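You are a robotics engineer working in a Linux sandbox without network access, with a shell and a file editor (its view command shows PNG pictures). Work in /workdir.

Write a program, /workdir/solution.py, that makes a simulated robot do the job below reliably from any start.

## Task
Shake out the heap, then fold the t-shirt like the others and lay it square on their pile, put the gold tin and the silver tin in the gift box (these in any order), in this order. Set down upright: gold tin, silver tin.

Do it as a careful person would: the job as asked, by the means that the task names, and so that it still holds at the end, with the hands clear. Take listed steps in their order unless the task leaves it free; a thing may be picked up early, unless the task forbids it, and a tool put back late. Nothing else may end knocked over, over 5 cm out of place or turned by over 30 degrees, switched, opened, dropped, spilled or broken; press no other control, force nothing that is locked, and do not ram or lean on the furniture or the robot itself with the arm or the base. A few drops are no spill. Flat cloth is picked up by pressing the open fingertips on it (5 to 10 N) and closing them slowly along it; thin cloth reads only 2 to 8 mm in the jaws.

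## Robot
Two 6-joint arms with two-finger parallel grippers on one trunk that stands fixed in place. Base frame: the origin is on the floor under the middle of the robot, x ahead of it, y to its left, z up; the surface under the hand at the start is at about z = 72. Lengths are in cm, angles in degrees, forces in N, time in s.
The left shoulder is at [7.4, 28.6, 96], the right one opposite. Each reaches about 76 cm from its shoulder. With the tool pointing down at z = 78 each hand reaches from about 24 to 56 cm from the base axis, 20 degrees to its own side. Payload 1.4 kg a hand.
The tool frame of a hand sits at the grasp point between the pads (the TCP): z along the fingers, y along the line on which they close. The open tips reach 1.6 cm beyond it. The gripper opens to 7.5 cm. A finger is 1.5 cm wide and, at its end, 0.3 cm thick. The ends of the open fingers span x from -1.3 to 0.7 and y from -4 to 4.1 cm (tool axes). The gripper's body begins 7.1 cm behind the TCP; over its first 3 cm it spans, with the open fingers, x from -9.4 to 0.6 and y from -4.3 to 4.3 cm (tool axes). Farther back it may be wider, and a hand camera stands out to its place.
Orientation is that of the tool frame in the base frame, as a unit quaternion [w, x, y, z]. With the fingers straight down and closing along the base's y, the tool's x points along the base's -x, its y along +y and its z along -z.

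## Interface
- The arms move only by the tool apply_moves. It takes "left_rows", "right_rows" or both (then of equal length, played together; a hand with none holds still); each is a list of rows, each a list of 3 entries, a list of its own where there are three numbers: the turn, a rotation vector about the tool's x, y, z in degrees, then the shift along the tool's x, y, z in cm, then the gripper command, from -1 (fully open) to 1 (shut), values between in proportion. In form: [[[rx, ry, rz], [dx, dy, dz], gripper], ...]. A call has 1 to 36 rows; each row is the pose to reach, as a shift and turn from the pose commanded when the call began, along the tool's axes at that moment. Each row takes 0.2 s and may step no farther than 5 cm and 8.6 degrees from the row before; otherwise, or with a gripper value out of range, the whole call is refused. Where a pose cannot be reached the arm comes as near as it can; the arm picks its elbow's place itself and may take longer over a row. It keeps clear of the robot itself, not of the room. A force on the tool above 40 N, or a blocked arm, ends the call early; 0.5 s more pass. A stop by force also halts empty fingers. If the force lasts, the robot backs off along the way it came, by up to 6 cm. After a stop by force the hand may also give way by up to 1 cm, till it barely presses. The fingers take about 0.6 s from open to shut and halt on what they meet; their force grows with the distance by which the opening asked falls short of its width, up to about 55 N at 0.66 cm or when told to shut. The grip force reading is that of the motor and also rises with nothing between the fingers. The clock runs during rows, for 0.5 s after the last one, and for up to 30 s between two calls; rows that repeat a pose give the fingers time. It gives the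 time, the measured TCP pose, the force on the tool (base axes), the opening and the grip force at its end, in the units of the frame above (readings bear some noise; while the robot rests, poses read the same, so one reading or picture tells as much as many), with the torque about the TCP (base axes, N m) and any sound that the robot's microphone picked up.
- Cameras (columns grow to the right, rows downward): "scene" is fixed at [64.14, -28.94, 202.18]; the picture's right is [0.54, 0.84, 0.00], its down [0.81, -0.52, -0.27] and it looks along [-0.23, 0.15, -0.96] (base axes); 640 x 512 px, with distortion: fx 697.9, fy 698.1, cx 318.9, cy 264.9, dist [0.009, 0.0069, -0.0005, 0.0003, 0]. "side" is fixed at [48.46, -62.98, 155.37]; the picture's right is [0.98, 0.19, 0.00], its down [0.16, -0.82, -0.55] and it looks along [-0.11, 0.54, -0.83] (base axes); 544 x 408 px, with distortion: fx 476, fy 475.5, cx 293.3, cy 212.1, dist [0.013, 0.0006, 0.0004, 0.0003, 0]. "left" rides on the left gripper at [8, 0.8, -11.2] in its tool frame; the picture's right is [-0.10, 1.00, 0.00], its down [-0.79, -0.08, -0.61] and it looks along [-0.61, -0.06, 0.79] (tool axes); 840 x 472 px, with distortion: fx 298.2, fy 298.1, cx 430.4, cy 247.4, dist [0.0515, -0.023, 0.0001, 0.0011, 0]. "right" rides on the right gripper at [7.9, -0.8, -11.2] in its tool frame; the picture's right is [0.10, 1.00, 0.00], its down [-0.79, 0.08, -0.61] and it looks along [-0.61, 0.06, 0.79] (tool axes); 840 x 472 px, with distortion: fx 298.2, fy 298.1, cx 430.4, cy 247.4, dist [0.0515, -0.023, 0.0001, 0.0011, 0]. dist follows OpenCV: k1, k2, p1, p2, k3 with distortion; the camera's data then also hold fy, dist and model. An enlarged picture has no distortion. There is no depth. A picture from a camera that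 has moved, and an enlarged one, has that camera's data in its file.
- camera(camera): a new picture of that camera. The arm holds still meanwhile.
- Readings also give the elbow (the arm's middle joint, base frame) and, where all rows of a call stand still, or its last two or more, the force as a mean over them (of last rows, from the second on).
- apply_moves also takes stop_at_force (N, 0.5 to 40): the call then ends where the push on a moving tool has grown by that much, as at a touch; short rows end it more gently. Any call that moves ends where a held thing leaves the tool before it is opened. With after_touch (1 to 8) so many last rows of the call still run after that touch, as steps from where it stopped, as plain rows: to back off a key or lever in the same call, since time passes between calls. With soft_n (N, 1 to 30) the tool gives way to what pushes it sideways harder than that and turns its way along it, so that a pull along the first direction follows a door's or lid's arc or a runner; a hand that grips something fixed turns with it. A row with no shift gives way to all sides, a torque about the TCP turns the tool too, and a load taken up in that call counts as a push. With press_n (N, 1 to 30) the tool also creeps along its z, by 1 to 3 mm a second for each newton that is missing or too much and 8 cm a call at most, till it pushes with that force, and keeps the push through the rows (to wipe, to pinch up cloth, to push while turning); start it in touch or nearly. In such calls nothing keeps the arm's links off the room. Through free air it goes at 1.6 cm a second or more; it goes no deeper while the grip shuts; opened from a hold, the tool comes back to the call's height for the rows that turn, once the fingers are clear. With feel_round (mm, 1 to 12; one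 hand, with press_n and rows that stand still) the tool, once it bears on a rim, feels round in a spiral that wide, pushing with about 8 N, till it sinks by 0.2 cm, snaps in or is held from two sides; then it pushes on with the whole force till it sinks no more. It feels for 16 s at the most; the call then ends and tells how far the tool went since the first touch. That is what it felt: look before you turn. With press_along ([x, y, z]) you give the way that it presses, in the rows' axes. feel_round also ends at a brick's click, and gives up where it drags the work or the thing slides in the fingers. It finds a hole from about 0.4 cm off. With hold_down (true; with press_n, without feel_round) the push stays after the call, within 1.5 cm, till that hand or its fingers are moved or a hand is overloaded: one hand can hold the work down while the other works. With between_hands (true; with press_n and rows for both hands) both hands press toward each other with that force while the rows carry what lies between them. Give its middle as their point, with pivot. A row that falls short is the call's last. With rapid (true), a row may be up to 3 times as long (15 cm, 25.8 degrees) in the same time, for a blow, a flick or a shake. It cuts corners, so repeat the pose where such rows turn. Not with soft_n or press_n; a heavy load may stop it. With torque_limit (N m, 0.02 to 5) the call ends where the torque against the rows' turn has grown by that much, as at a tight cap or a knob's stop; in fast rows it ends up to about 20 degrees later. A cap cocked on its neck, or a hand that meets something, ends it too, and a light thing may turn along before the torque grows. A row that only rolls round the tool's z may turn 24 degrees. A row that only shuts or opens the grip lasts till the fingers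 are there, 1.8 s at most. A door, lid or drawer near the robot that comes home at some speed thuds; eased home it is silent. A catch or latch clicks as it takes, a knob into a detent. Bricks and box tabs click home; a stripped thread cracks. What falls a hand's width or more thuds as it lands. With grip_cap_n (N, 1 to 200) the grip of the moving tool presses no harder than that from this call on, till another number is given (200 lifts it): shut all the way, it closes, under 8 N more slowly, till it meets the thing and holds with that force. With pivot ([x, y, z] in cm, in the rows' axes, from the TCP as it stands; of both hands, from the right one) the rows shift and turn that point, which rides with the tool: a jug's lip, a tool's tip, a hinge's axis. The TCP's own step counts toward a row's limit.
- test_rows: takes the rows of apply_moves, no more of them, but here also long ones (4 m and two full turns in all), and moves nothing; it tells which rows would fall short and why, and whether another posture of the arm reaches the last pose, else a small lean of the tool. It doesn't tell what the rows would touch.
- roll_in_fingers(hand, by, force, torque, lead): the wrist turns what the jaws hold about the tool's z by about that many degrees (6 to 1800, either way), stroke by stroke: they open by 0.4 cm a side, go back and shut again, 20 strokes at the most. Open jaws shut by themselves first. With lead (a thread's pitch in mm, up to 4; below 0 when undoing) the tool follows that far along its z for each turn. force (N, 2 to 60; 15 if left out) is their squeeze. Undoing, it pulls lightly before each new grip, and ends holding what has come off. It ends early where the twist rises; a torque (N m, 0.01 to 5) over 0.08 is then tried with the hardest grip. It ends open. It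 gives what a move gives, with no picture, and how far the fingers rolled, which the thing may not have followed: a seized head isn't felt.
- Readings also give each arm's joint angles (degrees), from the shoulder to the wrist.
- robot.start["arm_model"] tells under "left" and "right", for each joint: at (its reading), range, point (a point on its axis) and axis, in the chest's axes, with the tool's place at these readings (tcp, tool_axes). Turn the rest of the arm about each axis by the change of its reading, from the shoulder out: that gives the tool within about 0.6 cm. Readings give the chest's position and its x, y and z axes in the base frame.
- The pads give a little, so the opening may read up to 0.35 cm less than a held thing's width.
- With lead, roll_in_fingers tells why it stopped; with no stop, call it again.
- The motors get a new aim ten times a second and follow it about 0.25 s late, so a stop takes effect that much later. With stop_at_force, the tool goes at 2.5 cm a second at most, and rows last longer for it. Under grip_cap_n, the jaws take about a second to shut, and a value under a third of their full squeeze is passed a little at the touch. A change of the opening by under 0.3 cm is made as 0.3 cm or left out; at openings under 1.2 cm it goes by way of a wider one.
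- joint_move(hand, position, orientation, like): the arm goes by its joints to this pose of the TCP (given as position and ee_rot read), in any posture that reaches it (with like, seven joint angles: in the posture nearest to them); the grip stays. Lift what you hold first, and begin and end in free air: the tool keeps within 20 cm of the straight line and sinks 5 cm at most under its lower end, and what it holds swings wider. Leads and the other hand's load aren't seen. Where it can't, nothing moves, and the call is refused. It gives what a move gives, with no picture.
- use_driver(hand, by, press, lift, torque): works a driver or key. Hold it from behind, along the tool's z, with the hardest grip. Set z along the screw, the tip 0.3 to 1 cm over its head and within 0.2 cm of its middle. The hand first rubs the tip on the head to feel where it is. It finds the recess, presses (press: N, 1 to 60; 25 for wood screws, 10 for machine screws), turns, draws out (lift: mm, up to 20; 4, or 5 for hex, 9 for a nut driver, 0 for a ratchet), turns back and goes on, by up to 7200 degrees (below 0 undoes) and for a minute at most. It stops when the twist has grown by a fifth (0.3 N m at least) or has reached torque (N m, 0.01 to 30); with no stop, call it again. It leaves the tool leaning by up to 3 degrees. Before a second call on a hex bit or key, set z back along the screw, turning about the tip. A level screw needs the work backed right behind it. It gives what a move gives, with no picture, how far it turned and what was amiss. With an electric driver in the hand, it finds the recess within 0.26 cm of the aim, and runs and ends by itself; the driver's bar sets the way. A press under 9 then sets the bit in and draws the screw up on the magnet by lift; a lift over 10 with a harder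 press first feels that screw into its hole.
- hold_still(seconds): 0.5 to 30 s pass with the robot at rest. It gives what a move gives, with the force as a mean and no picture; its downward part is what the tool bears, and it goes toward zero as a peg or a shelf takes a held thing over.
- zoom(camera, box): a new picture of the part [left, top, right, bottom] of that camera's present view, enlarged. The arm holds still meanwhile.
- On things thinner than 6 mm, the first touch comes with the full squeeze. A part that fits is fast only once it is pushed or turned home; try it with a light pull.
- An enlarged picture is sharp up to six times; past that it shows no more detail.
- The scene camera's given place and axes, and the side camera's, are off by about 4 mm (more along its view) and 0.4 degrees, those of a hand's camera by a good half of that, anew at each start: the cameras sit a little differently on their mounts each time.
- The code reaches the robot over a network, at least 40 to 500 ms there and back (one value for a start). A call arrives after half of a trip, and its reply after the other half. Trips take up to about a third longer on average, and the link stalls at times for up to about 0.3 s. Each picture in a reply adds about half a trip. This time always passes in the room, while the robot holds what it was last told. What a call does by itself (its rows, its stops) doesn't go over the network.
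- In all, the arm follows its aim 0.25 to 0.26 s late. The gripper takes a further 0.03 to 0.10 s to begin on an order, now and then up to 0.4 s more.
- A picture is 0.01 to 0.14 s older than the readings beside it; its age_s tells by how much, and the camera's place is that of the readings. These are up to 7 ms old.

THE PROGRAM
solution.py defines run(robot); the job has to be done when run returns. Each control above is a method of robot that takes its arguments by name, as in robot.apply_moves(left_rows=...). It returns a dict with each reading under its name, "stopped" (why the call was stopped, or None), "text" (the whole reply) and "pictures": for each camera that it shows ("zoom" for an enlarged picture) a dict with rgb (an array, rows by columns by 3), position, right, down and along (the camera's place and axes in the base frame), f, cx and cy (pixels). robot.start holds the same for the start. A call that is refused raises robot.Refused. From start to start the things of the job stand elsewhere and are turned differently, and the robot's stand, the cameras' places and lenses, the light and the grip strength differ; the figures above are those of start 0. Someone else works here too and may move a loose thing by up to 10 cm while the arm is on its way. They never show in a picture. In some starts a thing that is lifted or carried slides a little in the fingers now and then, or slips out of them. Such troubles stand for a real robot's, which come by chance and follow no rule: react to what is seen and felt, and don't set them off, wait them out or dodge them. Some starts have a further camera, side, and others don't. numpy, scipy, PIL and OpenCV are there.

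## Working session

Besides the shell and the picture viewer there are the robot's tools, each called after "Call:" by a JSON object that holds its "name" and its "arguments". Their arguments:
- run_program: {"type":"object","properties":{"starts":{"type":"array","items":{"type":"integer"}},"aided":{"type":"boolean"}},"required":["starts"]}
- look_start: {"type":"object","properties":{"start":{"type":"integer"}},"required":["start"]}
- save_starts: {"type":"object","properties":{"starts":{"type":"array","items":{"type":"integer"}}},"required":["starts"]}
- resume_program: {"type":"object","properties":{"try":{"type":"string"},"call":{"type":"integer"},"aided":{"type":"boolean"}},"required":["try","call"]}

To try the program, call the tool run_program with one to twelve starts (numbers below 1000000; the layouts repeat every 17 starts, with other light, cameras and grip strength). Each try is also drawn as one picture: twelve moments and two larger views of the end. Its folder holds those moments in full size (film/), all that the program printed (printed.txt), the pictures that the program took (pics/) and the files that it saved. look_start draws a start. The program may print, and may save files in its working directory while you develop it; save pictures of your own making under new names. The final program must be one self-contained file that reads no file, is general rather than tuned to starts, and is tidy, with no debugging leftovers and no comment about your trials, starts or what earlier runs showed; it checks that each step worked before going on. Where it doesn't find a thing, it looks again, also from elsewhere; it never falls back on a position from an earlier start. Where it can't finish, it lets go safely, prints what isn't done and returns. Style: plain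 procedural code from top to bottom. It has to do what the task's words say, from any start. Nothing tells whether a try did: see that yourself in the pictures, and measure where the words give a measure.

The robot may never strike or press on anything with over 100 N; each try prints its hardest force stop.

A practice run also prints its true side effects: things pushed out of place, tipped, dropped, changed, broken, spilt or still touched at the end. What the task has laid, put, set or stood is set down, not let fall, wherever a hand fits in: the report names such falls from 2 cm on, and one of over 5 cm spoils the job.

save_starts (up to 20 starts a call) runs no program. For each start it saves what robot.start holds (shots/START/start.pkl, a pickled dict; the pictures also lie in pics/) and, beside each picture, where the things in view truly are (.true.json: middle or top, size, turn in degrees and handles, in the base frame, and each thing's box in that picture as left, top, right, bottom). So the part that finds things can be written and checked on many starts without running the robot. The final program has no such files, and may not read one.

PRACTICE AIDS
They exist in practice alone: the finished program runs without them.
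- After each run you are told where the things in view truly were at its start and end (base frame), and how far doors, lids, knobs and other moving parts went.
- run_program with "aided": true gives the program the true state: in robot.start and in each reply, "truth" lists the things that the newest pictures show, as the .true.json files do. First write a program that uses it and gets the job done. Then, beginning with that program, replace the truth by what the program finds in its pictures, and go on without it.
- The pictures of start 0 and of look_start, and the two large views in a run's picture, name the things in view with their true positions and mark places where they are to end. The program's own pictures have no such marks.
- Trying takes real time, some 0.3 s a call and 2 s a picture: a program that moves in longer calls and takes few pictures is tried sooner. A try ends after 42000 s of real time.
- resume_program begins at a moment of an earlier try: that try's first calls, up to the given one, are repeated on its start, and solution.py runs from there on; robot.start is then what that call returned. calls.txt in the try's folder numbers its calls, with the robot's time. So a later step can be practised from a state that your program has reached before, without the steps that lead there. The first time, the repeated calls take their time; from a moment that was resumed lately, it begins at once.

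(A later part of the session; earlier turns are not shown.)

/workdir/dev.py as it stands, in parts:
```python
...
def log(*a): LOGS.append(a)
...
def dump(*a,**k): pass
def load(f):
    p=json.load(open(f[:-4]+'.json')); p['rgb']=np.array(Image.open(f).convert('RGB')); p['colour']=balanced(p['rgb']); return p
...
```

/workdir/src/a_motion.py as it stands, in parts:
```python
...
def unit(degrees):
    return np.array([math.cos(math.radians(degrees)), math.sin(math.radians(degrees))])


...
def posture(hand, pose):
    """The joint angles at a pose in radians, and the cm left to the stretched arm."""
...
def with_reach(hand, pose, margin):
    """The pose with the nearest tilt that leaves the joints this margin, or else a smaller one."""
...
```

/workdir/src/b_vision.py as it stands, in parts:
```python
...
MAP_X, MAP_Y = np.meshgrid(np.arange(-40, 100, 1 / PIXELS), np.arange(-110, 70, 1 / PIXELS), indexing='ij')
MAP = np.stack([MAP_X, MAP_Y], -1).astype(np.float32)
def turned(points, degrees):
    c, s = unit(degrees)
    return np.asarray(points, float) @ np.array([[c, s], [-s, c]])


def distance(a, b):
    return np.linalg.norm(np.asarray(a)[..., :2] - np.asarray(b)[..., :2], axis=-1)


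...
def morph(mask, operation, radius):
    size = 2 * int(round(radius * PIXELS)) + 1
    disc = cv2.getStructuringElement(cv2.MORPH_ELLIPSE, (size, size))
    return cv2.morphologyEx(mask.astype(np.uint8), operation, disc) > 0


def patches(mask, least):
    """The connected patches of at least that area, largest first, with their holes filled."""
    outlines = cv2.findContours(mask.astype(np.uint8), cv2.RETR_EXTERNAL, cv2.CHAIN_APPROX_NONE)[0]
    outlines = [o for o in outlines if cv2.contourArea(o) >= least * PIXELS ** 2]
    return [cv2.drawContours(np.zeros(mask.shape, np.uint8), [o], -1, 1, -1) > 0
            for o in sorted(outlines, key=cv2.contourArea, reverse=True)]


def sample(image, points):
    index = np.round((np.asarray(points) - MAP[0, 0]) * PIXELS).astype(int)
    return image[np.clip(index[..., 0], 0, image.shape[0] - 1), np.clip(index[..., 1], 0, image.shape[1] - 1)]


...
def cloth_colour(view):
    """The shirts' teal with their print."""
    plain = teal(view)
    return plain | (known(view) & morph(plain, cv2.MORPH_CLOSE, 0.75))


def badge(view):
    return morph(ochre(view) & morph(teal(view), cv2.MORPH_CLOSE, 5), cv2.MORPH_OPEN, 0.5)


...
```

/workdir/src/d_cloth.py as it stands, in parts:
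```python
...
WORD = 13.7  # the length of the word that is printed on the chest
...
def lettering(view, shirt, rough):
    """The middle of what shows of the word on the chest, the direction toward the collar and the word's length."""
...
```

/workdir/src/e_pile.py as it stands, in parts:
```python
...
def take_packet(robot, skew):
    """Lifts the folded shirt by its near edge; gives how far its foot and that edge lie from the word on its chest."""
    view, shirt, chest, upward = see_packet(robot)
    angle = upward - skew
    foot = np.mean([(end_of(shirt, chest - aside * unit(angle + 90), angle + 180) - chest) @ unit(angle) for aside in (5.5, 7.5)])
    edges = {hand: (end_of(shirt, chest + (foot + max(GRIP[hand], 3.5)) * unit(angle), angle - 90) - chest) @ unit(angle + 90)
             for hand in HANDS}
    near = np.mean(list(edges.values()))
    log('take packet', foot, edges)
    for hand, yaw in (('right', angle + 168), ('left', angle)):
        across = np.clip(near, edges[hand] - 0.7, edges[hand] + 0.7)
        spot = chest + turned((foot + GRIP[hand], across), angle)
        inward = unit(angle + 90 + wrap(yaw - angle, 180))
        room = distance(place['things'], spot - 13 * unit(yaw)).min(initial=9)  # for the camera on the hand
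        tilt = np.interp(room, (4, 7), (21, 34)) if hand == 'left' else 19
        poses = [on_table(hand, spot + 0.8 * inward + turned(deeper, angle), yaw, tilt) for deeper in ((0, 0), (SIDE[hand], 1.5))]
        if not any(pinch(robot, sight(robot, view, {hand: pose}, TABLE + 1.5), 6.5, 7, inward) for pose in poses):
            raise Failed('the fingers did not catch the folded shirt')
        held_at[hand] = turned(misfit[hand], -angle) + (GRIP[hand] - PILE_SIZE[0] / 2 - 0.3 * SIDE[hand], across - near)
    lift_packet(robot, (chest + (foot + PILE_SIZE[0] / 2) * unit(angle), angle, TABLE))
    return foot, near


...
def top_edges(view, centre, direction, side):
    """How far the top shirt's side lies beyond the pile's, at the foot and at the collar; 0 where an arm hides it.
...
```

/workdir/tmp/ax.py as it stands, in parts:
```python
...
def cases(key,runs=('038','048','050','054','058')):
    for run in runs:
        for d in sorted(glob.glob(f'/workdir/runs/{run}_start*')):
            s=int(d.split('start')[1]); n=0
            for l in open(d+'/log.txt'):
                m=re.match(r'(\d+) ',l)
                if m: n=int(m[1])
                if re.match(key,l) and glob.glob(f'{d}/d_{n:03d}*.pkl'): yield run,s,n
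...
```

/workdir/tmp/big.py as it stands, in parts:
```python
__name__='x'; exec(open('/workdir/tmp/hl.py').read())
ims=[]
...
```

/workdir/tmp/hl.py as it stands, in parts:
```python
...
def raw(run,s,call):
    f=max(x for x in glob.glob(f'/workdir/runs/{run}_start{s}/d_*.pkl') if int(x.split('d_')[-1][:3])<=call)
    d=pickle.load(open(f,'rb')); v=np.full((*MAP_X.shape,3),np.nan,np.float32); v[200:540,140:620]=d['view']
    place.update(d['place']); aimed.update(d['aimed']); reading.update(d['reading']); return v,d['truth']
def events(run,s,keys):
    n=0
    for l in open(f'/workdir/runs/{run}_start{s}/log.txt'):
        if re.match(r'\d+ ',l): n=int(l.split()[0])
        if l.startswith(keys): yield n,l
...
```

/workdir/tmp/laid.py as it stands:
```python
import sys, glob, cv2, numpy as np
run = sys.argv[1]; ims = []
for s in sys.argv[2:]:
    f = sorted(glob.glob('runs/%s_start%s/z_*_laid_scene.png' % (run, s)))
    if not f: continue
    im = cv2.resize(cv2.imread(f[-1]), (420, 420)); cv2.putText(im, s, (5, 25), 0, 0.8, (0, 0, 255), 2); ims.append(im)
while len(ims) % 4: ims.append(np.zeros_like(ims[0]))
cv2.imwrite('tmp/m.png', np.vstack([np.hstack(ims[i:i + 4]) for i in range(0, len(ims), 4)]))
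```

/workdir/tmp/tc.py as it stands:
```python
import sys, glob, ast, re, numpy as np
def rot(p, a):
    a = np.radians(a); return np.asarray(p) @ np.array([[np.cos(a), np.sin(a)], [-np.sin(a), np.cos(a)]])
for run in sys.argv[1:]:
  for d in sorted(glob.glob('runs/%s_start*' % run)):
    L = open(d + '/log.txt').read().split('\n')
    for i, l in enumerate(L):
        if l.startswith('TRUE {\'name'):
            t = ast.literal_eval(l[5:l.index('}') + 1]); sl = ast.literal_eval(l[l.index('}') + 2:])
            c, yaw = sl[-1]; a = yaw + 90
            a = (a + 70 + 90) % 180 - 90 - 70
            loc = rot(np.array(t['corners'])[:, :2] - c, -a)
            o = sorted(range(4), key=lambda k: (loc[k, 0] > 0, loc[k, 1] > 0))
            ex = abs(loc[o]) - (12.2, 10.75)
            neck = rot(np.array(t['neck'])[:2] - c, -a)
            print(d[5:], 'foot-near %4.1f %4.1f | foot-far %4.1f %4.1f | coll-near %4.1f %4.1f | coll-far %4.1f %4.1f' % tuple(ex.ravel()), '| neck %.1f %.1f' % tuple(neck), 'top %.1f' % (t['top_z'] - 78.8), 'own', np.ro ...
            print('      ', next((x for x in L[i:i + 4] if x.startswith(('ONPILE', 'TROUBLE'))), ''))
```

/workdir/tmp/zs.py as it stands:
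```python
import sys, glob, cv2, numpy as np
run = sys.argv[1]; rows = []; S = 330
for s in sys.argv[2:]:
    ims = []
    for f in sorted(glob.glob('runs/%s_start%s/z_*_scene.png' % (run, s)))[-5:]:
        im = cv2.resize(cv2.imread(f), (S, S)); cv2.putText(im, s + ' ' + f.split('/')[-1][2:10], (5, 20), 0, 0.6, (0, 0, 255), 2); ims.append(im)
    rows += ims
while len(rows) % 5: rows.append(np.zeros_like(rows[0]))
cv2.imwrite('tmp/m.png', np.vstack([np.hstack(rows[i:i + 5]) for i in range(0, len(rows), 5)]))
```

```bash
cd /workdir; cat src/a_motion.py; for s in 145 148 151; do grep -B8 "^HELD" runs/067_start$s/log.txt | grep carry | head -3 | cut -c1-150; done
```

```text
import math

import cv2
import numpy as np
from scipy.optimize import least_squares
from scipy.spatial.transform import Rotation

TABLE = 72.0
HANDS = ('left', 'right')
SIDE = {'left': 1, 'right': -1}
OTHER = {'left': 'right', 'right': 'left'}
JOINT_LOW = (-148, -88, 2, -88, 2, -118)
JOINT_HIGH = (173, 118, 175, 88, 178, 118)
UPPER_ARM, FOREARM = 26.4, 25.22
JOINT_STIFFNESS = np.array([8000, 8000, 1000])  # shoulder, elbow, wrist in N cm per radian

# A hand's pose is [x, y, z, bearing, tilt, roll, opening]: the fingers lean by
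# tilt from straight down toward the bearing; with roll 0 the jaws close level.
Z, BEARING, TILT, ROLL, OPENING = range(2, 7)
aimed = {}
reading = {}
place = {}


class Failed(Exception):
    pass


# ---------------------------------------------------------------- geometry

def unit(degrees):
    return np.array([math.cos(math.radians(degrees)), math.sin(math.radians(degrees))])


def heading(v):
    return math.degrees(math.atan2(v[1], v[0]))


def wrap(degrees, period=360.0):
    return (degrees + period / 2) % period - period / 2


def tool_axes(bearing, tilt, roll):
    cb, sb, ct, st, cr, sr = (f(math.radians(a)) for a in (bearing, tilt, roll) for f in (math.cos, math.sin))
    x, y = (-ct * cb, -ct * sb, -st), (-sb, cb, 0.0)
    return ([cr * a - sr * b for a, b in zip(x, y)], [cr * b + sr * a for a, b in zip(x, y)],
            [st * cb, st * sb, -ct])


def rotation(pose):
    return np.array(tool_axes(*pose[BEARING:OPENING])).T


def posture(hand, pose):
    """The joint angles at a pose in radians, and the cm left to the stretched arm."""
    side = SIDE[hand]
    x, _, z = tool_axes(*pose[BEARING:OPENING])
    wrist = [pose[i] - 4.4 * x[i] - 16.63 * z[i] - o for i, o in enumerate((6, 30 * side, 96))]
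    swing = math.atan2(wrist[1], wrist[0])
    c, s = math.cos(swing), math.sin(swing)
    sideways = math.asin(max(-1, min(1, c * z[1] - s * z[0])))
    pitch = math.atan2(-z[2], c * z[0] + s * z[1])
    pitch += 2 * math.pi * (pitch < -math.pi / 2)
    out = math.hypot(wrist[0], wrist[1]) - 7.4 * math.cos(pitch) - 2
    up = wrist[2] + 7.4 * math.sin(pitch)
    spare = UPPER_ARM + FOREARM - math.hypot(out, up)
    span = min(max(math.hypot(out, up), 2.0), UPPER_ARM + FOREARM - 1e-6)
    shoulder = math.atan2(out, up) - math.acos((UPPER_ARM ** 2 + span ** 2 - FOREARM ** 2) / (2 * UPPER_ARM * span))
    elbow = math.pi + 0.24 - math.acos((UPPER_ARM ** 2 + FOREARM ** 2 - span ** 2) / (2 * UPPER_ARM * FOREARM))
    x0 = (-math.sin(pitch) * c, -math.sin(pitch) * s, -math.cos(pitch))
    y0 = (z[1] * x0[2] - z[2] * x0[1], z[2] * x0[0] - z[0] * x0[2], z[0] * x0[1] - z[1] * x0[0])
    roll = math.atan2(sum(a * b for a, b in zip(x, y0)), sum(a * b for a, b in zip(x, x0)))
    return (-side * swing, shoulder, elbow, pitch - shoulder - elbow + math.pi / 2,
            math.pi / 2 + side * sideways, -side * roll), spare


def joint_margin(hand, pose):
    """Degrees left to the nearest joint limit or to the stretched arm."""
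    joints, spare = posture(hand, pose)
    return min(5 * spare, *(min(math.degrees(q) - low, high - math.degrees(q))
                            for q, low, high in zip(joints, JOINT_LOW, JOINT_HIGH)))


def pressing(hand, pose, force):
    """The pose to command so that the soft arm stays at this one and presses down with that force."""
    (swing, shoulder, elbow, *_), _ = posture(hand, pose)
    along = unit(-SIDE[hand] * math.degrees(swing))
    tcp = np.array([(pose[:2] - (6, 30 * SIDE[hand])) @ along, pose[Z]])
    joints = np.cumsum([(2, 96), UPPER_ARM * np.array([math.sin(shoulder), math.cos(shoulder)]),
                        FOREARM * np.array([math.sin(shoulder + elbow - 0.24), math.cos(shoulder + elbow - 0.24)])], 0)
    arms = tcp - joints
    turns = force * arms[:, 0] / JOINT_STIFFNESS
    command = shifted(pose, (*(along * (turns @ arms[:, 1])), -turns @ arms[:, 0]))
    command[TILT] -= math.degrees(turns.sum())
    return command


def outward(hand, point):
    return heading((point[0] - 6, point[1] - 30 * SIDE[hand]))


def with_reach(hand, pose, margin):
    """The pose with the nearest tilt that leaves the joints this margin, or else a smaller one."""
    trial = [float(v) for v in pose]
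    for least in (margin, 0.6 * margin, 0.25 * margin):
        for change in range(0, 111, 2):
            for tilt in (pose[TILT] + change, pose[TILT] - change):
                trial[TILT] = tilt
                if min(-10, pose[TILT]) <= tilt <= 110 and joint_margin(hand, trial) > least:
                    return np.array(trial)
    return pose


def at(hand, point, bearing=None, tilt=0, roll=0, opening=None):
    """A pose within reach; close to the trunk the fingers lean back so that the wrist clears it."""
    if tilt == 0 and abs(point[1]) < 40:
        tilt = np.interp(point[0], (25, 31), (-12, 0))
    return with_reach(hand, np.array([*point, outward(hand, point) if bearing is None else bearing, tilt, roll,
                                      np.nan if opening is None else opening], float), 13)


def shifted(pose, by=(0, 0, 0), opening=None):
    pose = np.array(pose, float)
    pose[:3] += by
    if opening is not None:
        pose[OPENING] = opening
    return pose


# ------------------------------------------------------------------ motion

def position(hand):
    return np.array(reading[hand + '_position'], float)


def gap(hand):
    return reading[hand + '_grip_width']


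def yaw_of(hand):
    return aimed[hand][BEARING] + aimed[hand][ROLL]


def measured_axes(hand):
    w, x, y, z = reading[hand + '_ee_rot']
    return Rotation.from_quat([x, y, z, w]).as_matrix()


def take_measured_pose(hand):
    axes, ahead = measured_axes(hand), outward(hand, position(hand))
    bearing = ahead + wrap(heading(axes[:2, 2]) - ahead, 180)
    tilt = math.degrees(math.atan2(axes[:2, 2] @ unit(bearing), -axes[2, 2]))
    plain = np.array(tool_axes(bearing, tilt, 0))
    roll = math.degrees(math.atan2(-axes[:, 0] @ plain[1], axes[:, 0] @ plain[0]))
    opening = aimed[hand][OPENING] if hand in aimed else gap(hand)
    aimed[hand] = np.array([*position(hand), bearing, tilt, wrap(bearing + roll - ahead) + ahead - bearing, opening])


def as_rows(hand, poses):
    base = rotation(aimed[hand]).T
    return [[Rotation.from_matrix(base @ rotation(p)).as_rotvec(degrees=True).tolist(),
             (base @ (p[:3] - aimed[hand][:3])).tolist(), float(np.clip(1 - p[OPENING] / 3.75, -1, 1))] for p in poses]


def reaches(robot, hand, *poses):
    rows = as_rows(hand, [shifted(pose, opening=aimed[hand][OPENING]) for pose in poses])
    return 'short' not in robot.test_rows(**{hand + '_rows': rows})['text']


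def play(robot, rows, **options):
    """Plays one pose a row for each hand; False if the rows were cut short."""
    count = len(next(iter(rows.values())))
    for first in range(0, count, 36):
        arguments = {}
        for hand, poses in rows.items():
            arguments[hand + '_rows'] = as_rows(hand, poses[first:first + 36])
            aimed[hand] = poses[first:first + 36][-1].copy()
        reading.update(robot.apply_moves(**arguments, **options))
        leeway = 3 if 'out of reach' in reading['text'] else 9
        astray = any(np.linalg.norm(position(hand) - aimed[hand][:3]) > leeway for hand in rows)
        if reading['stopped'] or astray:
            for hand in rows:
                turning = astray or np.abs(rows[hand][first] - aimed[hand])[BEARING:OPENING].max() > 1
                if turning:
                    take_measured_pose(hand)
                aimed[hand][:3] = position(hand)
            return False
    return True


def plan(legs, step, turn):
    """Rows along straight legs, each a dict of poses, with the tilt kept within reach."""
    hands = [hand for hand in HANDS if any(hand in leg for leg in legs)]
    now = {hand: aimed[hand] for hand in hands}
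    rows = {hand: [] for hand in hands}
    for leg in legs:
        goal = {hand: np.where(np.isnan(leg.get(hand, now[hand])), now[hand], leg.get(hand, now[hand]))
                for hand in hands}
        parts = 1 + int(max(np.abs((goal[h] - now[h])[:OPENING] / [3, 3, 3, 8, 8, 8]).max() for h in hands))
        tracks, effort = {}, np.zeros(parts)
        for hand in hands:
            track = np.linspace(now[hand], goal[hand], parts + 1)
            for pose in track[1:]:
                pose[:] = with_reach(hand, pose, np.interp(pose[Z] - TABLE, (6, 10), (3, 9)))
            turns = Rotation.from_matrix([rotation(pose) for pose in track])
            effort = np.maximum(effort, np.maximum(np.linalg.norm(np.diff(track[:, :3], axis=0), axis=1) / step,
                                                   np.degrees((turns[:-1].inv() * turns[1:]).magnitude()) / turn))
            tracks[hand] = track
        effort = np.concatenate([[0], np.cumsum(effort + 1e-6)])
        moments = np.linspace(0, effort[-1], max(int(math.ceil(effort[-1])), leg.get('rows', 1)) + 1)[1:]
        for hand in hands:
            rows[hand] += list(np.stack([np.interp(moments, effort, column) for column in tracks[hand].T], 1))
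            now[hand] = tracks[hand][-1]
    return rows


def move(robot, *legs, step=4.7, turn=7.9, **options):
    """Moves along the legs from where the hands are read to be, which takes out the arms' sag."""
    hands = [hand for hand in HANDS if any(hand in leg for leg in legs)]
    for hand in hands:
        askew = Rotation.from_matrix(measured_axes(hand).T @ rotation(aimed[hand])).magnitude()
        if askew > math.radians(4.5) and np.linalg.norm(reading[hand + '_ft_force']) < 3:
            take_measured_pose(hand)
        aimed[hand][:3] = position(hand)
    done = play(robot, plan(legs, step, turn), **options)
    if 'other arm' in reading['text']:
        play(robot, plan([{hand: here(hand, (0, 4 * SIDE[hand], 0)) for hand in hands}], step, turn))
    elif not done and "robot's body" in reading['text']:
        play(robot, plan([{hand: here(hand) + (3, 0, 2, 0, -10, 0, 0) for hand in hands}], step, turn))
    return done


def go(robot, *legs, **options):
    """A move that has to arrive; one that fell a little short is finished from where it ended."""
    if not move(robot, *legs, **options):
        goal = {hand: leg[hand] for leg in legs for hand in HANDS if hand in leg}
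        close = all(np.linalg.norm(position(hand) - pose[:3]) < 14 for hand, pose in goal.items())
        if reading['stopped'] or not (close and move(robot, goal, **options)):
            raise Failed('a move was cut short')


def here(hand, by=(0, 0, 0), opening=None):
    return shifted([*position(hand), *aimed[hand][BEARING:]], by, opening)


def lifted(up, *hands):
    return {hand: here(hand, (0, 0, up)) for hand in hands}


def parked(hand, opening=None):
    return at(hand, (26, 42, 100) if hand == 'left' else (22, -54, 100), opening=opening)


def park(robot, *hands):
    for _ in range(3 * bool(hands)):
        lifts = {hand: here(hand, (0, 0, max(0, 88 - position(hand)[2]))) for hand in hands}
        if move(robot, lifts, {hand: parked(hand) for hand in hands}):
            return


def facing(hand, point, yaw, tilt=0, bearing=None):
    """The jaws close across yaw; the fingers lean outward as far as the reach asks."""
    ahead = outward(hand, point)
    bearing = ahead if bearing is None else bearing
    return at(hand, point, bearing, tilt, ahead + np.clip(wrap(yaw - ahead), -102, 108) - bearing)


def tips_on(pose, z):
    """The pose shifted so that its fingertips, not its grasp point, are over its place and at this height."""
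    return shifted(pose, np.array([0, 0, z + 0.3 - pose[Z]]) - 1.6 * rotation(pose)[:, 2])


def touch_down(robot, hand, pose):
    """Lowers the hand straight till it bears on something; gives how far above the pose it is then read to be."""
    move(robot, {hand: pose}, {hand: shifted(pose, (0, 0, -0.4))}, step=1)
    for _ in range(3):
        if position(hand)[2] < aimed[hand][Z] + 0.5 and reading[hand + '_ft_force'][2] < 4:
            play(robot, {hand: [shifted(aimed[hand], (0, 0, -0.6))]})
    return position(hand)[2] - pose[Z]


def let_go(robot, *hands, opening=3):
    move(robot, {hand: here(hand, (0, 0, 0.3), opening) for hand in hands})
    move(robot, {hand: here(hand, (0, 0, 10)) for hand in hands})
335 carry<lift_packet t=599/8568 l 45.1,9.6,112.4,-55,38,-56 e-0.1,-0.2,0.5 1° F-2,0,-2 w0.69 | r 39.3,-6.6,112.4,50,34,18 e0.5,-0.3,-0.5 1° F0,0,-0 w
336 carry<fold_sides t=602/8630 l 30.0,-25.5,111.7,-67,68,-7 e0.2,0.4,-0.9 2° F-0,1,-1 w0.69 | r 34.1,-41.9,112.5,-8,28,93 e-0.4,0.2,0.8 1° F-0,1,0 w0
337 carry<fold_sides t=605/8690 l 47.2,-20.7,99.6,-55,64,-19 e-0.3,-0.6,1.2 1° F-0,-0,-0 w0.69 | r 51.9,-37.2,100.4,28,16,72 e-0.2,-0.2,0.5 1° F-3,0,-
494 carry<lift_packet t=856/11365 l 46.0,9.9,112.4,-55,38,-52 e0.8,-0.7,0.6 1° F-2,1,-2 w0.68 | r 41.1,-7.3,112.4,48,34,25 e0.4,0.0,-0.5 2° F-1,-1,-2 
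495 carry<fold_sides t=858/11407 l 31.2,-22.3,111.8,-64,64,-10 e0.0,0.1,-0.9 2° F0,2,-1 w0.68 | r 35.5,-39.4,112.5,-2,28,93 e-0.3,0.4,1.1 1° F0,0,-0 w
496 carry<fold_sides t=861/11444 l 47.5,-17.8,102.4,-55,60,-19 e-0.5,-0.3,0.3 1° F-2,2,-1 w0.68 | r 52.2,-35.0,103.1,26,20,76 e-0.3,-0.2,0.4 1° F-2,1,
163 carry<lift_packet t=318/3911 l 47.4,6.7,112.3,-55,40,-57 e0.0,-0.1,0.8 1° F-0,0,-1 w0.64 | r 41.1,-9.5,112.4,46,34,23 e0.2,-0.2,-0.5 2° F0,-1,-2 w
164 carry<fold_sides t=321/3977 l 31.7,-25.4,111.6,-65,70,-7 e-0.2,0.2,-0.7 1° F0,2,-1 w0.62 | r 36.3,-42.0,112.5,-6,28,93 e-0.2,0.4,0.7 1° F-0,2,1 w0
165 carry<fold_sides t=324/4042 l 48.0,-20.3,101.7,-55,66,-17 e-0.3,-0.6,1.1 1° F1,-2,-1 w0.62 | r 53.0,-37.0,102.5,25,20,75 e-0.5,-0.3,0.5 1° F-0,-0,
```

```bash
cd /workdir; python3 - <<'EOF'
import json,glob
for s in range(16):
    seen={}
    for f in glob.glob('/workdir/shots/%d/pics/*.true.json'%s):
        t=json.load(open(f))
        for x in (t if isinstance(t,list) else t.get('things',t)):
            c=x.get('centre') or x.get('top')
            if c and 5<c[1]<45 and 20<c[0]<62 and 'tin' not in x['name'] and 'gift' not in x['name'] and 'tray' not in x['name']: seen[x['name']]=(c,x.get('size'),x.get('yaw'))
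    print(s,seen)
EOF
grep -n "tilt\b" old/src_058/e_pile.py | head; grep -n "def survey" -A48 src/c_things.py; cat coll.py | head -60
```

```text
0 {'barcode reader clear key': ([36.6, 23.8, 76.3], None, None), 'barcode reader power key': ([38.0, 26.2, 76.3], None, None), 'barcode reader': ([39.0, 24.0, 74.2], [15.1, 6.2, 4.4], -30.0)}
1 {'barcode reader clear key': ([31.6, 28.8, 76.3], None, None), 'barcode reader': ([34.0, 29.0, 74.2], [15.1, 6.2, 4.4], -30.0), 'barcode reader power key': ([33.0, 31.2, 76.3], None, None)}
2 {'barcode reader power key': ([33.0, 36.2, 76.3], None, None), 'barcode reader clear key': ([31.6, 33.8, 76.3], None, None), 'barcode reader': ([34.0, 34.0, 74.2], [15.1, 6.2, 4.4], -30.0)}
3 {'barcode reader clear key': ([31.6, 33.8, 76.3], None, None), 'barcode reader': ([34.0, 34.0, 74.2], [15.1, 6.2, 4.4], -30.0), 'barcode reader power key': ([33.0, 36.2, 76.3], None, None)}
4 {'barcode reader clear key': ([31.6, 18.8, 76.3], None, None), 'barcode reader power key': ([33.0, 21.2, 76.3], None, None), 'barcode reader': ([34.0, 19.0, 74.2], [15.1, 6.2, 4.4], -30.0)}
5 {'barcode reader clear key': ([36.6, 38.8, 76.3], None, None), 'barcode reader power key': ([38.0, 41.2, 76.3], None, None), 'barcode reader': ([39.0, 39.0, 74.2], [15.1, 6.2, 4.4], -30.0)}
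6 {'barcode reader clear key': ([36.6, 28.8, 76.3], None, None), 'barcode reader': ([39.0, 29.0, 74.2], [15.1, 6.2, 4.4], -30.0), 'barcode reader power key': ([38.0, 31.2, 76.3], None, None)}
7 {'barcode reader power key': ([38.0, 26.2, 76.3], None, None), 'barcode reader clear key': ([36.6, 23.8, 76.3], None, None), 'barcode reader': ([39.0, 24.0, 74.2], [15.1, 6.2, 4.4], -30.0), 'strawberry wafer pack': ([57.0, 38.5, 73.1], [18.6, 8.8, 2.1], -86.0)}
8 {'barcode reader power key': ([38.0, 21.2, 76.3], None, None), 'barcode reader clear key': ([36.6, 18.8, 76.3], None, None), 'barcode reader': ([39.0, 19.0, 74.2], [15.1, 6.2, 4.4], -30.0), 'strawberry wafer pack': ([57.0, 33.5, 73.1], [18.6, 8.8, 2.1], -86.0)}
9 {'barcode reader power key': ([28.0, 36.2, 76.3], None, None), 'barcode reader clear key': ([26.6, 33.8, 76.3], None, None), 'barcode reader': ([29.0, 34.0, 74.2], [15.1, 6.2, 4.4], -30.0)}
10 {'barcode reader clear key': ([36.6, 28.8, 76.3], None, None), 'barcode reader power key': ([38.0, 31.2, 76.3], None, None), 'barcode reader': ([39.0, 29.0, 74.2], [15.1, 6.2, 4.4], -30.0)}
11 {'barcode reader clear key': ([41.6, 18.8, 76.3], None, None), 'barcode reader power key': ([43.0, 21.2, 76.3], None, None), 'barcode reader': ([44.0, 19.0, 74.2], [15.1, 6.2, 4.4], -30.0)}
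12 {'barcode reader clear key': ([26.6, 23.8, 76.3], None, None), 'barcode reader power key': ([28.0, 26.2, 76.3], None, None), 'barcode reader': ([29.0, 24.0, 74.2], [15.1, 6.2, 4.4], -30.0)}
13 {'barcode reader clear key': ([36.6, 18.8, 76.3], None, None), 'barcode reader power key': ([38.0, 21.2, 76.3], None, None), 'barcode reader': ([39.0, 19.0, 74.2], [15.1, 6.2, 4.4], -30.0)}
14 {'barcode reader clear key': ([31.6, 28.8, 76.3], None, None), 'barcode reader power key': ([33.0, 31.2, 76.3], None, None), 'barcode reader': ([34.0, 29.0, 74.2], [15.1, 6.2, 4.4], -30.0), 'strawberry wafer pack': ([52.0, 43.5, 73.1], [18.6, 8.8, 2.1], -86.0)}
15 {'barcode reader clear key': ([36.6, 28.8, 76.3], None, None), 'barcode reader': ([39.0, 29.0, 74.2], [15.1, 6.2, 4.4], -30.0), 'barcode reader power key': ([38.0, 31.2, 76.3], None, None)}
146:        tilt = np.interp(room, (4, 7), (21, 34)) if hand == 'left' else 19
147:        if not any(pinch(robot, view, {hand: on_table(hand, spot + 0.8 * inward + turned(deeper, angle), yaw, tilt)},
48:def survey(robot):
49-    """Finds the tray, the table's edge and what else stands in the way."""
50-    def smeared(mask, along_x, along_y):
51-        return cv2.dilate(np.uint8(mask), np.ones((2 * along_x * PIXELS + 1, 2 * along_y * PIXELS + 1))) > 0
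52-
53-    place['cameras'] = list(robot.start['pictures'])
54-    park(robot, *HANDS)
55-    tray = place['tray'] = locate_tray(robot)
56-    picture = snap(robot, 'scene')
57-    place['slant'], place['edge'] = find_edge(top_view(picture, TABLE), tray)
58-    things = things_in(picture)
59-    # A hand's camera adds what glare or the picture's border hides, but it may be some cm off along its view.
60-    more = things_in(look_at(robot, 'left', (36, 26), 36))
61-    things |= smeared(morph(more & ~smeared(things, 7, 2), cv2.MORPH_OPEN, 0.75), 5, 0)
62-    place['things'] = MAP[::3, ::3][things[::3, ::3]]
63-    dump('survey', top_view(picture, TABLE + 1.5), [things])
64-    park(robot, 'left')
65-
66-
67-# -------------------------------------------------------------------- tray
68-
69-RIM = (0.2 - TRAY_SIZE[0] / 2, 0)
70-rim_errors = {}  # places of the rim, and how far from them the left hand's own view showed it
71-
72-
73-def rim_of(tray):
74-    """The place on the near rim where the tray is held, and the tray's direction."""
75-    return np.array([*(tray[0] + turned(RIM, tray[1])), tray[1]])
76-
77-
78-def tray_passes(start, end, room):
79-    """Whether the tray clears the other things while its rim goes straight from start to end."""
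80-    return not any((depth_in(place['things'], rim[:2] - turned(RIM, rim[2]), rim[2], TRAY_SIZE) > -room).any()
81-                   for rim in np.linspace(start, end, 9)[1:])
82-
83-
84-def tray_route(start, end):
85-    """The rim's way round the other things: short, with one bend, and not far out from the left arm."""
86-    def effort(bend):
87-        return distance(start, bend) + distance(bend, end) + 3 * max(distance(bend, (6, 30)) - 50, 0)
88-
89-    low, high = np.minimum(start, end), np.maximum(start, end)
90-    bends = [np.array([x, y, 0]) for x in np.linspace(low[0], high[0], 14) for y in np.linspace(low[1], high[1], 14)]
91-    for room in (1.5, 0.5):
92-        for bend in [(start + end) / 2] + sorted(bends, key=effort):
93-            if tray_passes(start, bend, room) and tray_passes(bend, end, room):
94-                return [bend, end]
95-    return None
96-
_Q=np.array([[-7.1,-4.1,-6.9,1.3],[10.1,4.1,-10.9,2.4],[-6,4.2,-2.9,1.7],[-2.3,-3.6,-9.7,1.1],[-6.1,1.8,-17.5,5.5],[0,0,-2,1.5],[8,-1,-11,2.5],[-5,0,-9,4.3]])
def _spheres(hand,pose):
    (swing,sh,el,wr,_,_),_=posture(hand,pose); a=unit(-SIDE[hand]*math.degrees(swing)); R=rotation(pose)
    j=np.cumsum([(2,96),UPPER_ARM*np.array([math.sin(sh),math.cos(sh)]),FOREARM*np.array([math.sin(sh+el-.24),math.cos(sh+el-.24)])],0)
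    J=np.array([[*(np.array((6,30*SIDE[hand]))+a*r),z] for r,z in j]); p=pose[:3]
    pts=[J[1]+(J[2]-J[1])*t for t in (0,.25,.5,.75,1)]+[p-4.4*R[:,0]-16.6*R[:,2]]+[p+R@(x,SIDE[hand]*y,z) for x,y,z,_ in _Q]
    return np.array(pts),np.array([3.3]*4+[6.5,4.9]+list(_Q[:,3]))
def clearance(l,r):
    (a,ra),(b,rb)=_spheres('left',l),_spheres('right',r)
    return (np.linalg.norm(a[:,None]-b,axis=2)-ra[:,None]-rb).min()
```

```bash
cd /workdir; python3 - <<'EOF'
exec(open('src/a_motion.py').read())
for name,pts in (('136',[(29.9,-30.8,111.4,-69,-5),(41,-27.5,103.5,-59,-14),(46.4,-26.0,101.0,-55,-18),(42,-27.2,90.5,-58,-15),(30.6,-30.9,83.5,-68,-5)]),('147',[(37.6,-28.6,111.3,-62,-5),(53.0,-21.9,102.2,-55,-11),(53.0,-21.9,102.2,-48,-18)]),('138',[(30.3,-22.5,111.8,-65,-6),(46.9,-17.1,100.9,-55,-17)])):
    for p in pts:
        out=[]
        for m in (13,9,6,3):
            q=with_reach('left',np.array([*p[:4],38,p[4],0.]),m); out.append(q[4])
        j,s=posture('left',q)
        print(name,p,out,np.degrees(j).round(),round(s,1))
EOF
sed -n 97,175p src/c_things.py
```

```text
136 (29.9, -30.8, 111.4, -69, -5) [np.float64(76.0), np.float64(72.0), np.float64(72.0), np.float64(70.0)] [69. 45. 37. 28. 90. -5.] 1.1
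136 (41, -27.5, 103.5, -59, -14) [np.float64(70.0), np.float64(68.0), np.float64(66.0), np.float64(64.0)] [ 60.  53.  37.  26.  91. -14.] 1.1
136 (46.4, -26.0, 101.0, -55, -18) [np.float64(70.0), np.float64(68.0), np.float64(66.0), np.float64(66.0)] [ 55.  56.  39.  19.  90. -18.] 1.3
136 (42, -27.2, 90.5, -58, -15) [np.float64(58.0), np.float64(56.0), np.float64(54.0), np.float64(52.0)] [ 59.  66.  33.  29.  91. -14.] 0.7
136 (30.6, -30.9, 83.5, -68, -5) [np.float64(50.0), np.float64(48.0), np.float64(46.0), np.float64(44.0)] [68. 71. 35. 30. 90. -5.] 0.9
147 (37.6, -28.6, 111.3, -62, -5) [np.float64(78.0), np.float64(76.0), np.float64(74.0), np.float64(72.0)] [62. 48. 34. 26. 90. -5.] 0.8
147 (53.0, -21.9, 102.2, -55, -11) [np.float64(76.0), np.float64(72.0), np.float64(72.0), np.float64(70.0)] [ 47.  57.  38.  15.  82. -14.] 1.2
147 (53.0, -21.9, 102.2, -48, -18) [np.float64(76.0), np.float64(72.0), np.float64(70.0), np.float64(70.0)] [ 49.  56.  39.  15.  91. -18.] 1.3
138 (30.3, -22.5, 111.8, -65, -6) [np.float64(60.0), np.float64(58.0), np.float64(58.0), np.float64(56.0)] [66. 38. 37. 49. 91. -6.] 1.1
138 (46.9, -17.1, 100.9, -55, -17) [np.float64(54.0), np.float64(52.0), np.float64(52.0), np.float64(50.0)] [ 49.  50.  38.  42.  86. -21.] 1.2

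def tray_parking():
    """A free place for the tray's rim, far out to the left of the place where the shirt is folded."""
    spots = [np.array([x, y, 0]) for x in np.arange(40, 63, 1.5) for y in np.arange(8, 27, 1.5)
             if distance((x, y), (6, 30)) < 56]
    for spot in sorted(spots, key=lambda spot: -spot[1] - 0.25 * spot[0]):
        if tray_passes(spot, spot, 2.5) and tray_route(rim_of(place['tray']), spot):
            return spot
    raise Failed('there is no free place for the tray')


def on_rim(rim, lift=0, opening=None):
    tilt = np.interp(rim[0], (20, 28), (-16, 0))
    pose = np.array([*rim[:2], TABLE + 3, max(rim[2], -9), tilt, -90, np.nan if opening is None else opening])
    return tips_on(with_reach('left', pose, 9), TRAY_FLOOR + lift)


def as_read(rim):
    """The rim's place in the left hand's own readings, from the errors that were seen near it."""
    weights = 1 / (distance(list(rim_errors), rim) ** 2 + 16)
    return rim + weights @ list(rim_errors.values()) / (weights.sum() + 1 / 900)


def grip_rim(robot, rim):
    """Feels for the rim and holds it so lightly that the tray can't tip up; gives the floor's height as read, or None."""
    for deeper in (0, 1.5, -1.5):
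        spot = rim + (*deeper * unit(rim[2]), 0)
        move(robot, {'left': on_rim(spot, 7, 3), 'rows': 3}, {'left': on_rim(spot, 2.5, 3)}, step=2.5)
        level = touch_down(robot, 'left', on_rim(spot, 0, 3))
        play(robot, plan([{'left': on_rim(spot, level - 0.3, 0), 'rows': 7}, {'rows': 3},
                          {'left': on_rim(spot, level + 0.9), 'rows': 2}], 1, 4), grip_cap_n=16)
        if 0.1 < gap('left') < 0.9:
            return level
        move(robot, {'left': here('left', (0, 0, 7))}, grip_cap_n=200)
    return None


def drag_tray(robot, rim, goal):
    level = grip_rim(robot, rim)
    if level is None:
        return
    route = tray_route(rim_of(place['tray']), goal) or [goal]
    if move(robot, *({'left': on_rim(as_read(bend), level + 0.8)} for bend in route), step=1.1, turn=3):
        move(robot, {'left': on_rim(as_read(goal), level + 0.2), 'rows': 3})
    angle = yaw_of('left') + 90
    place['tray'] = position('left')[:2] - turned(RIM, angle), angle
    move(robot, {'left': here('left', opening=2 * (gap('left') > 0.1)), 'rows': 3}, grip_cap_n=200)
    move(robot, {'left': here('left', (0, 0, 10))}, step=2.5)


def sight_rim(robot, start):
    """Where the left hand sees the rim from close above it, or None."""
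    rim, reach = start, 12
    for _ in range(3):
        move(robot, {'left': on_rim(rim, 14, 7.5)}, {'left': on_rim(rim, 7.5, 7.5)})
        seen = find_tray(snap(robot, 'left'), rim[:2] - turned(RIM, rim[2]), reach, rim[2] + reach * np.linspace(-3, 3, 15))
        if not seen:
            rim = rim - (4, 0, 0)
        elif distance(rim_of(seen), rim) < 3:
            return rim_of(seen)
        else:
            rim, reach = rim_of(seen), 3
    return None


def slide_tray(robot, goal, leeway):
    """A large difference between the cameras means that the tray has just been moved, unless it shows twice."""
    error = np.zeros(3)
    for _ in range(10):
        start = rim_of(place['tray'])
        if distance(place['tray'][0], goal[:2] - turned(RIM, goal[2])) < leeway and abs(start[2] - goal[2]) < 12:
            return
        rim = sight_rim(robot, start)
        if rim is not None:
            error, earlier = (rim - start) * (1, 1, 0), error
            if min(distance(rim, start), distance(error, earlier)) < 3:
                rim_errors[tuple(start)] = np.minimum(error, (0.5, 9, 0))
                drag_tray(robot, rim, goal)
        park(robot, 'left')
```

```bash
cd /workdir; cat tmp/hl.py; sed -n 176,200p src/c_things.py; python3 tmp/hl.py 067 136 147 149 138 145 148 151
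```

```text
exec(open('/workdir/dev.py').read())
import re
def raw(run,s,call):
    f=max(x for x in glob.glob(f'/workdir/runs/{run}_start{s}/d_*.pkl') if int(x.split('d_')[-1][:3])<=call)
    d=pickle.load(open(f,'rb')); v=np.full((*MAP_X.shape,3),np.nan,np.float32); v[200:540,140:620]=d['view']
    place.update(d['place']); aimed.update(d['aimed']); reading.update(d['reading']); return v,d['truth']
def events(run,s,keys):
    n=0
    for l in open(f'/workdir/runs/{run}_start{s}/log.txt'):
        if re.match(r'\d+ ',l): n=int(l.split()[0])
        if l.startswith(keys): yield n,l
if __name__=='__main__':
  ims=[]
  for s in map(int,sys.argv[2:]):
    for n,l in events(sys.argv[1],s,('HELD','ONPILE')):
        v,t=raw(sys.argv[1],s,n); c=np.round(place['pile'][0]).astype(int)
        ims.append(cv2.resize(show(v**.7,box=(c[0]-17,c[0]+17,c[1]-17,c[1]+17),text=f'{s}:{n} '+l.split(']')[1].split()[0]),None,fx=2,fy=2,interpolation=cv2.INTER_CUBIC))
  tile(ims,6)
        place['tray'] = locate_tray(robot, place['tray'])
        log('tray', place['tray'], goal)
    raise Failed('the tray did not get to its place')


def clear_table(robot):
    """Slides the tray aside, which leaves room for the shirt between the arms."""
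    parking = tray_parking()
    place['tray home'] = rim_of((place['tray'][0], max(place['tray'][1], -9)))
    slide_tray(robot, parking, 4.5)
    things = place['things'][place['things'][:, 0] < 68]
    place['limit'] = things[:, 1].min(initial=place['tray'][0][1] - TRAY_SIZE[1] / 2)
    place['middle'] = np.clip(place['limit'] - 28, -17, -10)
    place['free'] = ((MAP_X > max(place['edge'] + 1, 23)) & (MAP_Y < place['middle'] + 28)
                     & (depth_in(MAP, *place['tray'][:2], TRAY_SIZE) < -1))


# -------------------------------------------------------------------- tins

def locate_tin(robot, kind):
    """The places of the standing tin, the box and the other tin, or None."""
    near = place['tray'][0] - (0, 6)
    for camera in ('scene', 'left', 'right'):
        picture = snap(robot, camera) if camera == 'scene' else look_at(robot, camera, place['tray'][0])
        tin, box = find_tin(picture, kind, near, 22, 0.38), find_box(picture)
```

View /workdir/tmp/m.png

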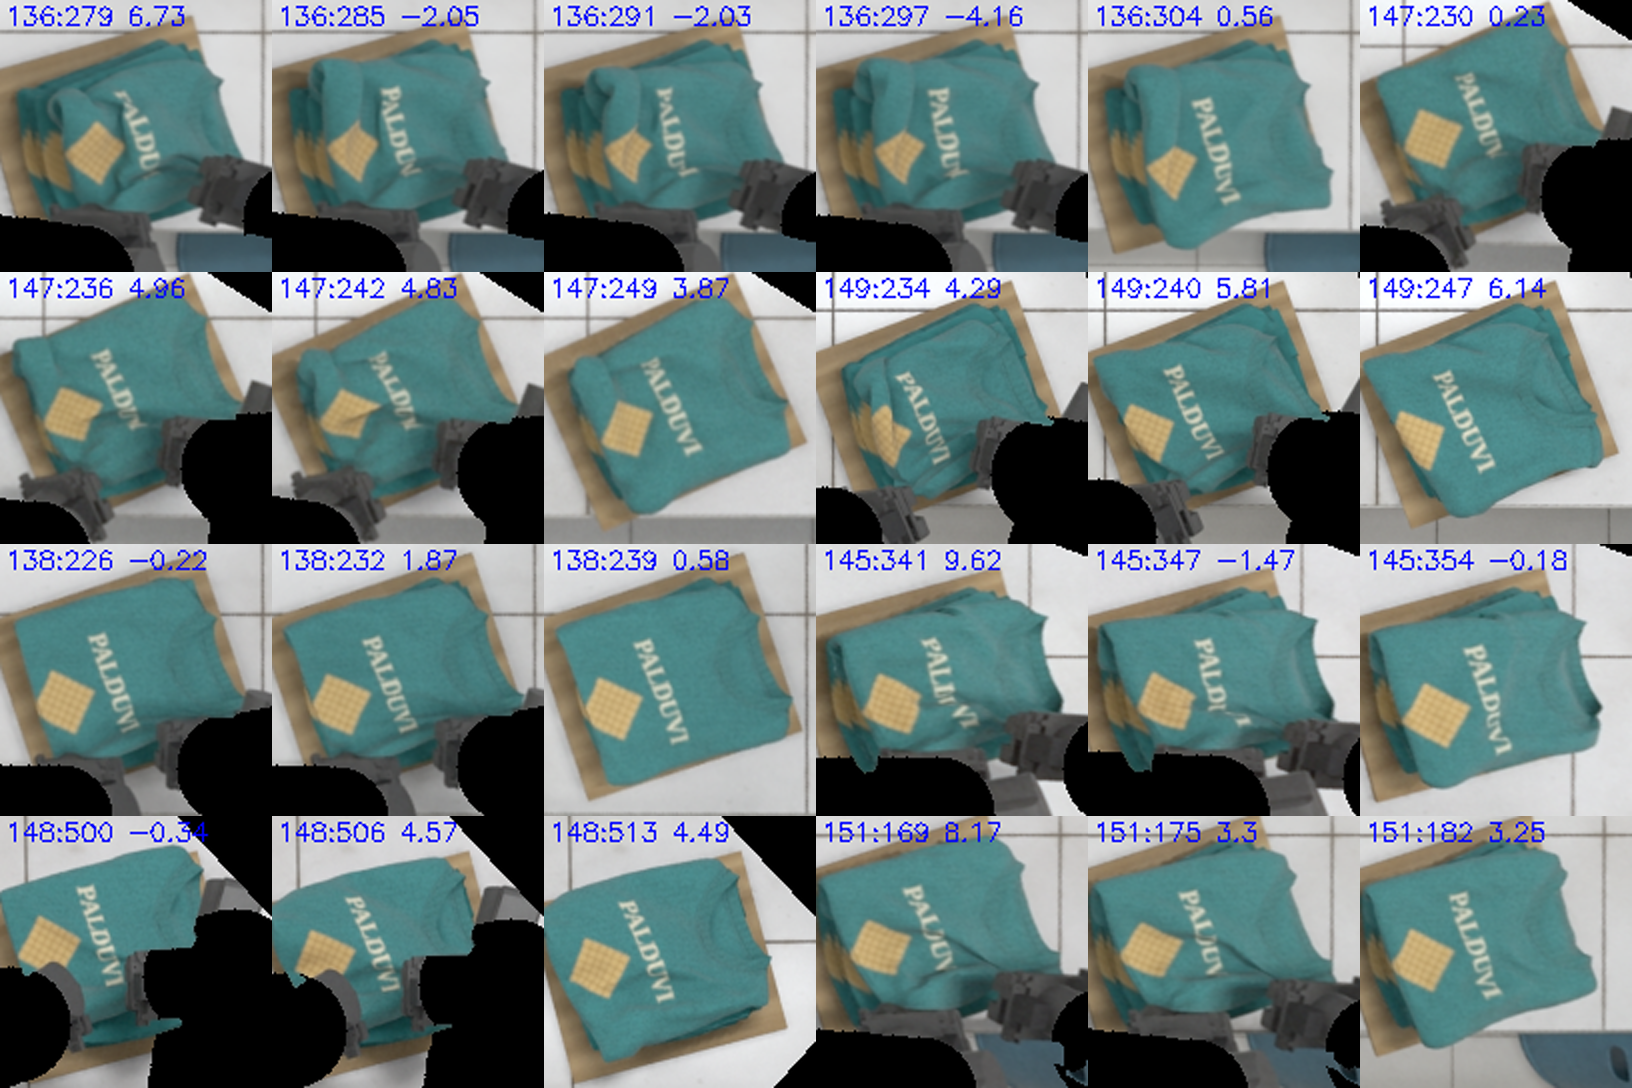

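```bash
cd /workdir
cat > tmp/pl.py <<'EOF'
import sys; sys.argv=sys.argv[:1]
__name__='x'; exec(open('/workdir/tmp/hl.py').read())
import ast
CASES=[]
for run,ss in (('058',(57,59,60,65,66,69,79,80)),('067',(136,138,145,147,148,149,151))):
    for s in ss:
        for n,l in events(run,s,('pile ','HELD','ONPILE','take packet')):
            if l.startswith('pile'):
                centre=np.array(ast.literal_eval(l[5:l.index(']')+1])); direction=float(l[l.index(']')+1:].split()[0]); continue
            if l.startswith('take'): foot=float(l.split()[2]); continue
            v,t=raw(run,s,n)
            found=patches(morph(cloth_colour(v)|badge(v),cv2.MORPH_CLOSE,.5)&(distance(MAP,centre)<24),60)
            shirt=min(found,key=lambda p:distance(MAP[p],centre).min())
            chest,up,length=lettering(v,shirt,direction)
            CASES.append(dict(s=s,n=n,kind=l[:4],v=np.float16(v[200:540,140:620]),centre=centre,direction=direction,chest=chest,up=up,length=length,foot=foot))
pickle.dump(CASES,open('/workdir/tmp/cases.pkl','wb'))
EOF
python3 tmp/pl.py; cat > tmp/pl2.py <<'EOF'
exec(open('/workdir/dev.py').read())
C=pickle.load(open('/workdir/tmp/cases.pkl','rb')); ims=[]
for c in C:
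    v=np.full((*MAP_X.shape,3),np.nan,np.float32); v[200:540,140:620]=c['v']
    d=c['direction']; chest=c['chest']+(c['length']-WORD)/2*unit(d+90)
    P=chest+turned(np.dstack(np.meshgrid(np.arange(max(c['foot']+2,-8),-2.4,.25),np.arange(4.5,7.6,.25))),d)
    g=cv2.blur(np.log(sample(v,P)[...,1]+.02),(3,3))
    u=np.ptp(np.nanmean(g,0)); 
    Q=c['centre']+turned(np.dstack(np.meshgrid(np.arange(-16,16,1/6),np.arange(15,-3,-1/6))),d)
    im=np.clip(np.nan_to_num(sample(v,Q))/np.nanmedian(sample(v,Q)[...,1])*150,0,255).astype(np.uint8)[...,::-1].copy()
    px=lambda p:(int((turned(p-c['centre'],-d)[0]+16)*6),int((15-turned(p-c['centre'],-d)[1])*6))
    cv2.rectangle(im,px(P[0,0]),px(P[-1,-1]),(0,0,255),1)
    w=top_edges(v,c['centre'],d,90)
    for a,b in zip((-8,5),w): cv2.circle(im,px(c['centre']+turned((a,b+10.75),d)),2,(255,0,255),-1)
    cv2.putText(im,'%d%s %.2f %.3f'%(c['s'],c['kind'][0],u,np.nanstd(g)),(70,104),0,.42,(255,255,255),1); ims.append(im)
while len(ims)%8: ims.append(np.zeros_like(ims[0]))
cv2.imwrite('/workdir/tmp/m.png',np.vstack([np.hstack(ims[i:i+8]) for i in range(0,len(ims),8)]))
EOF
python3 tmp/pl2.py
```

```text
(no output)
```

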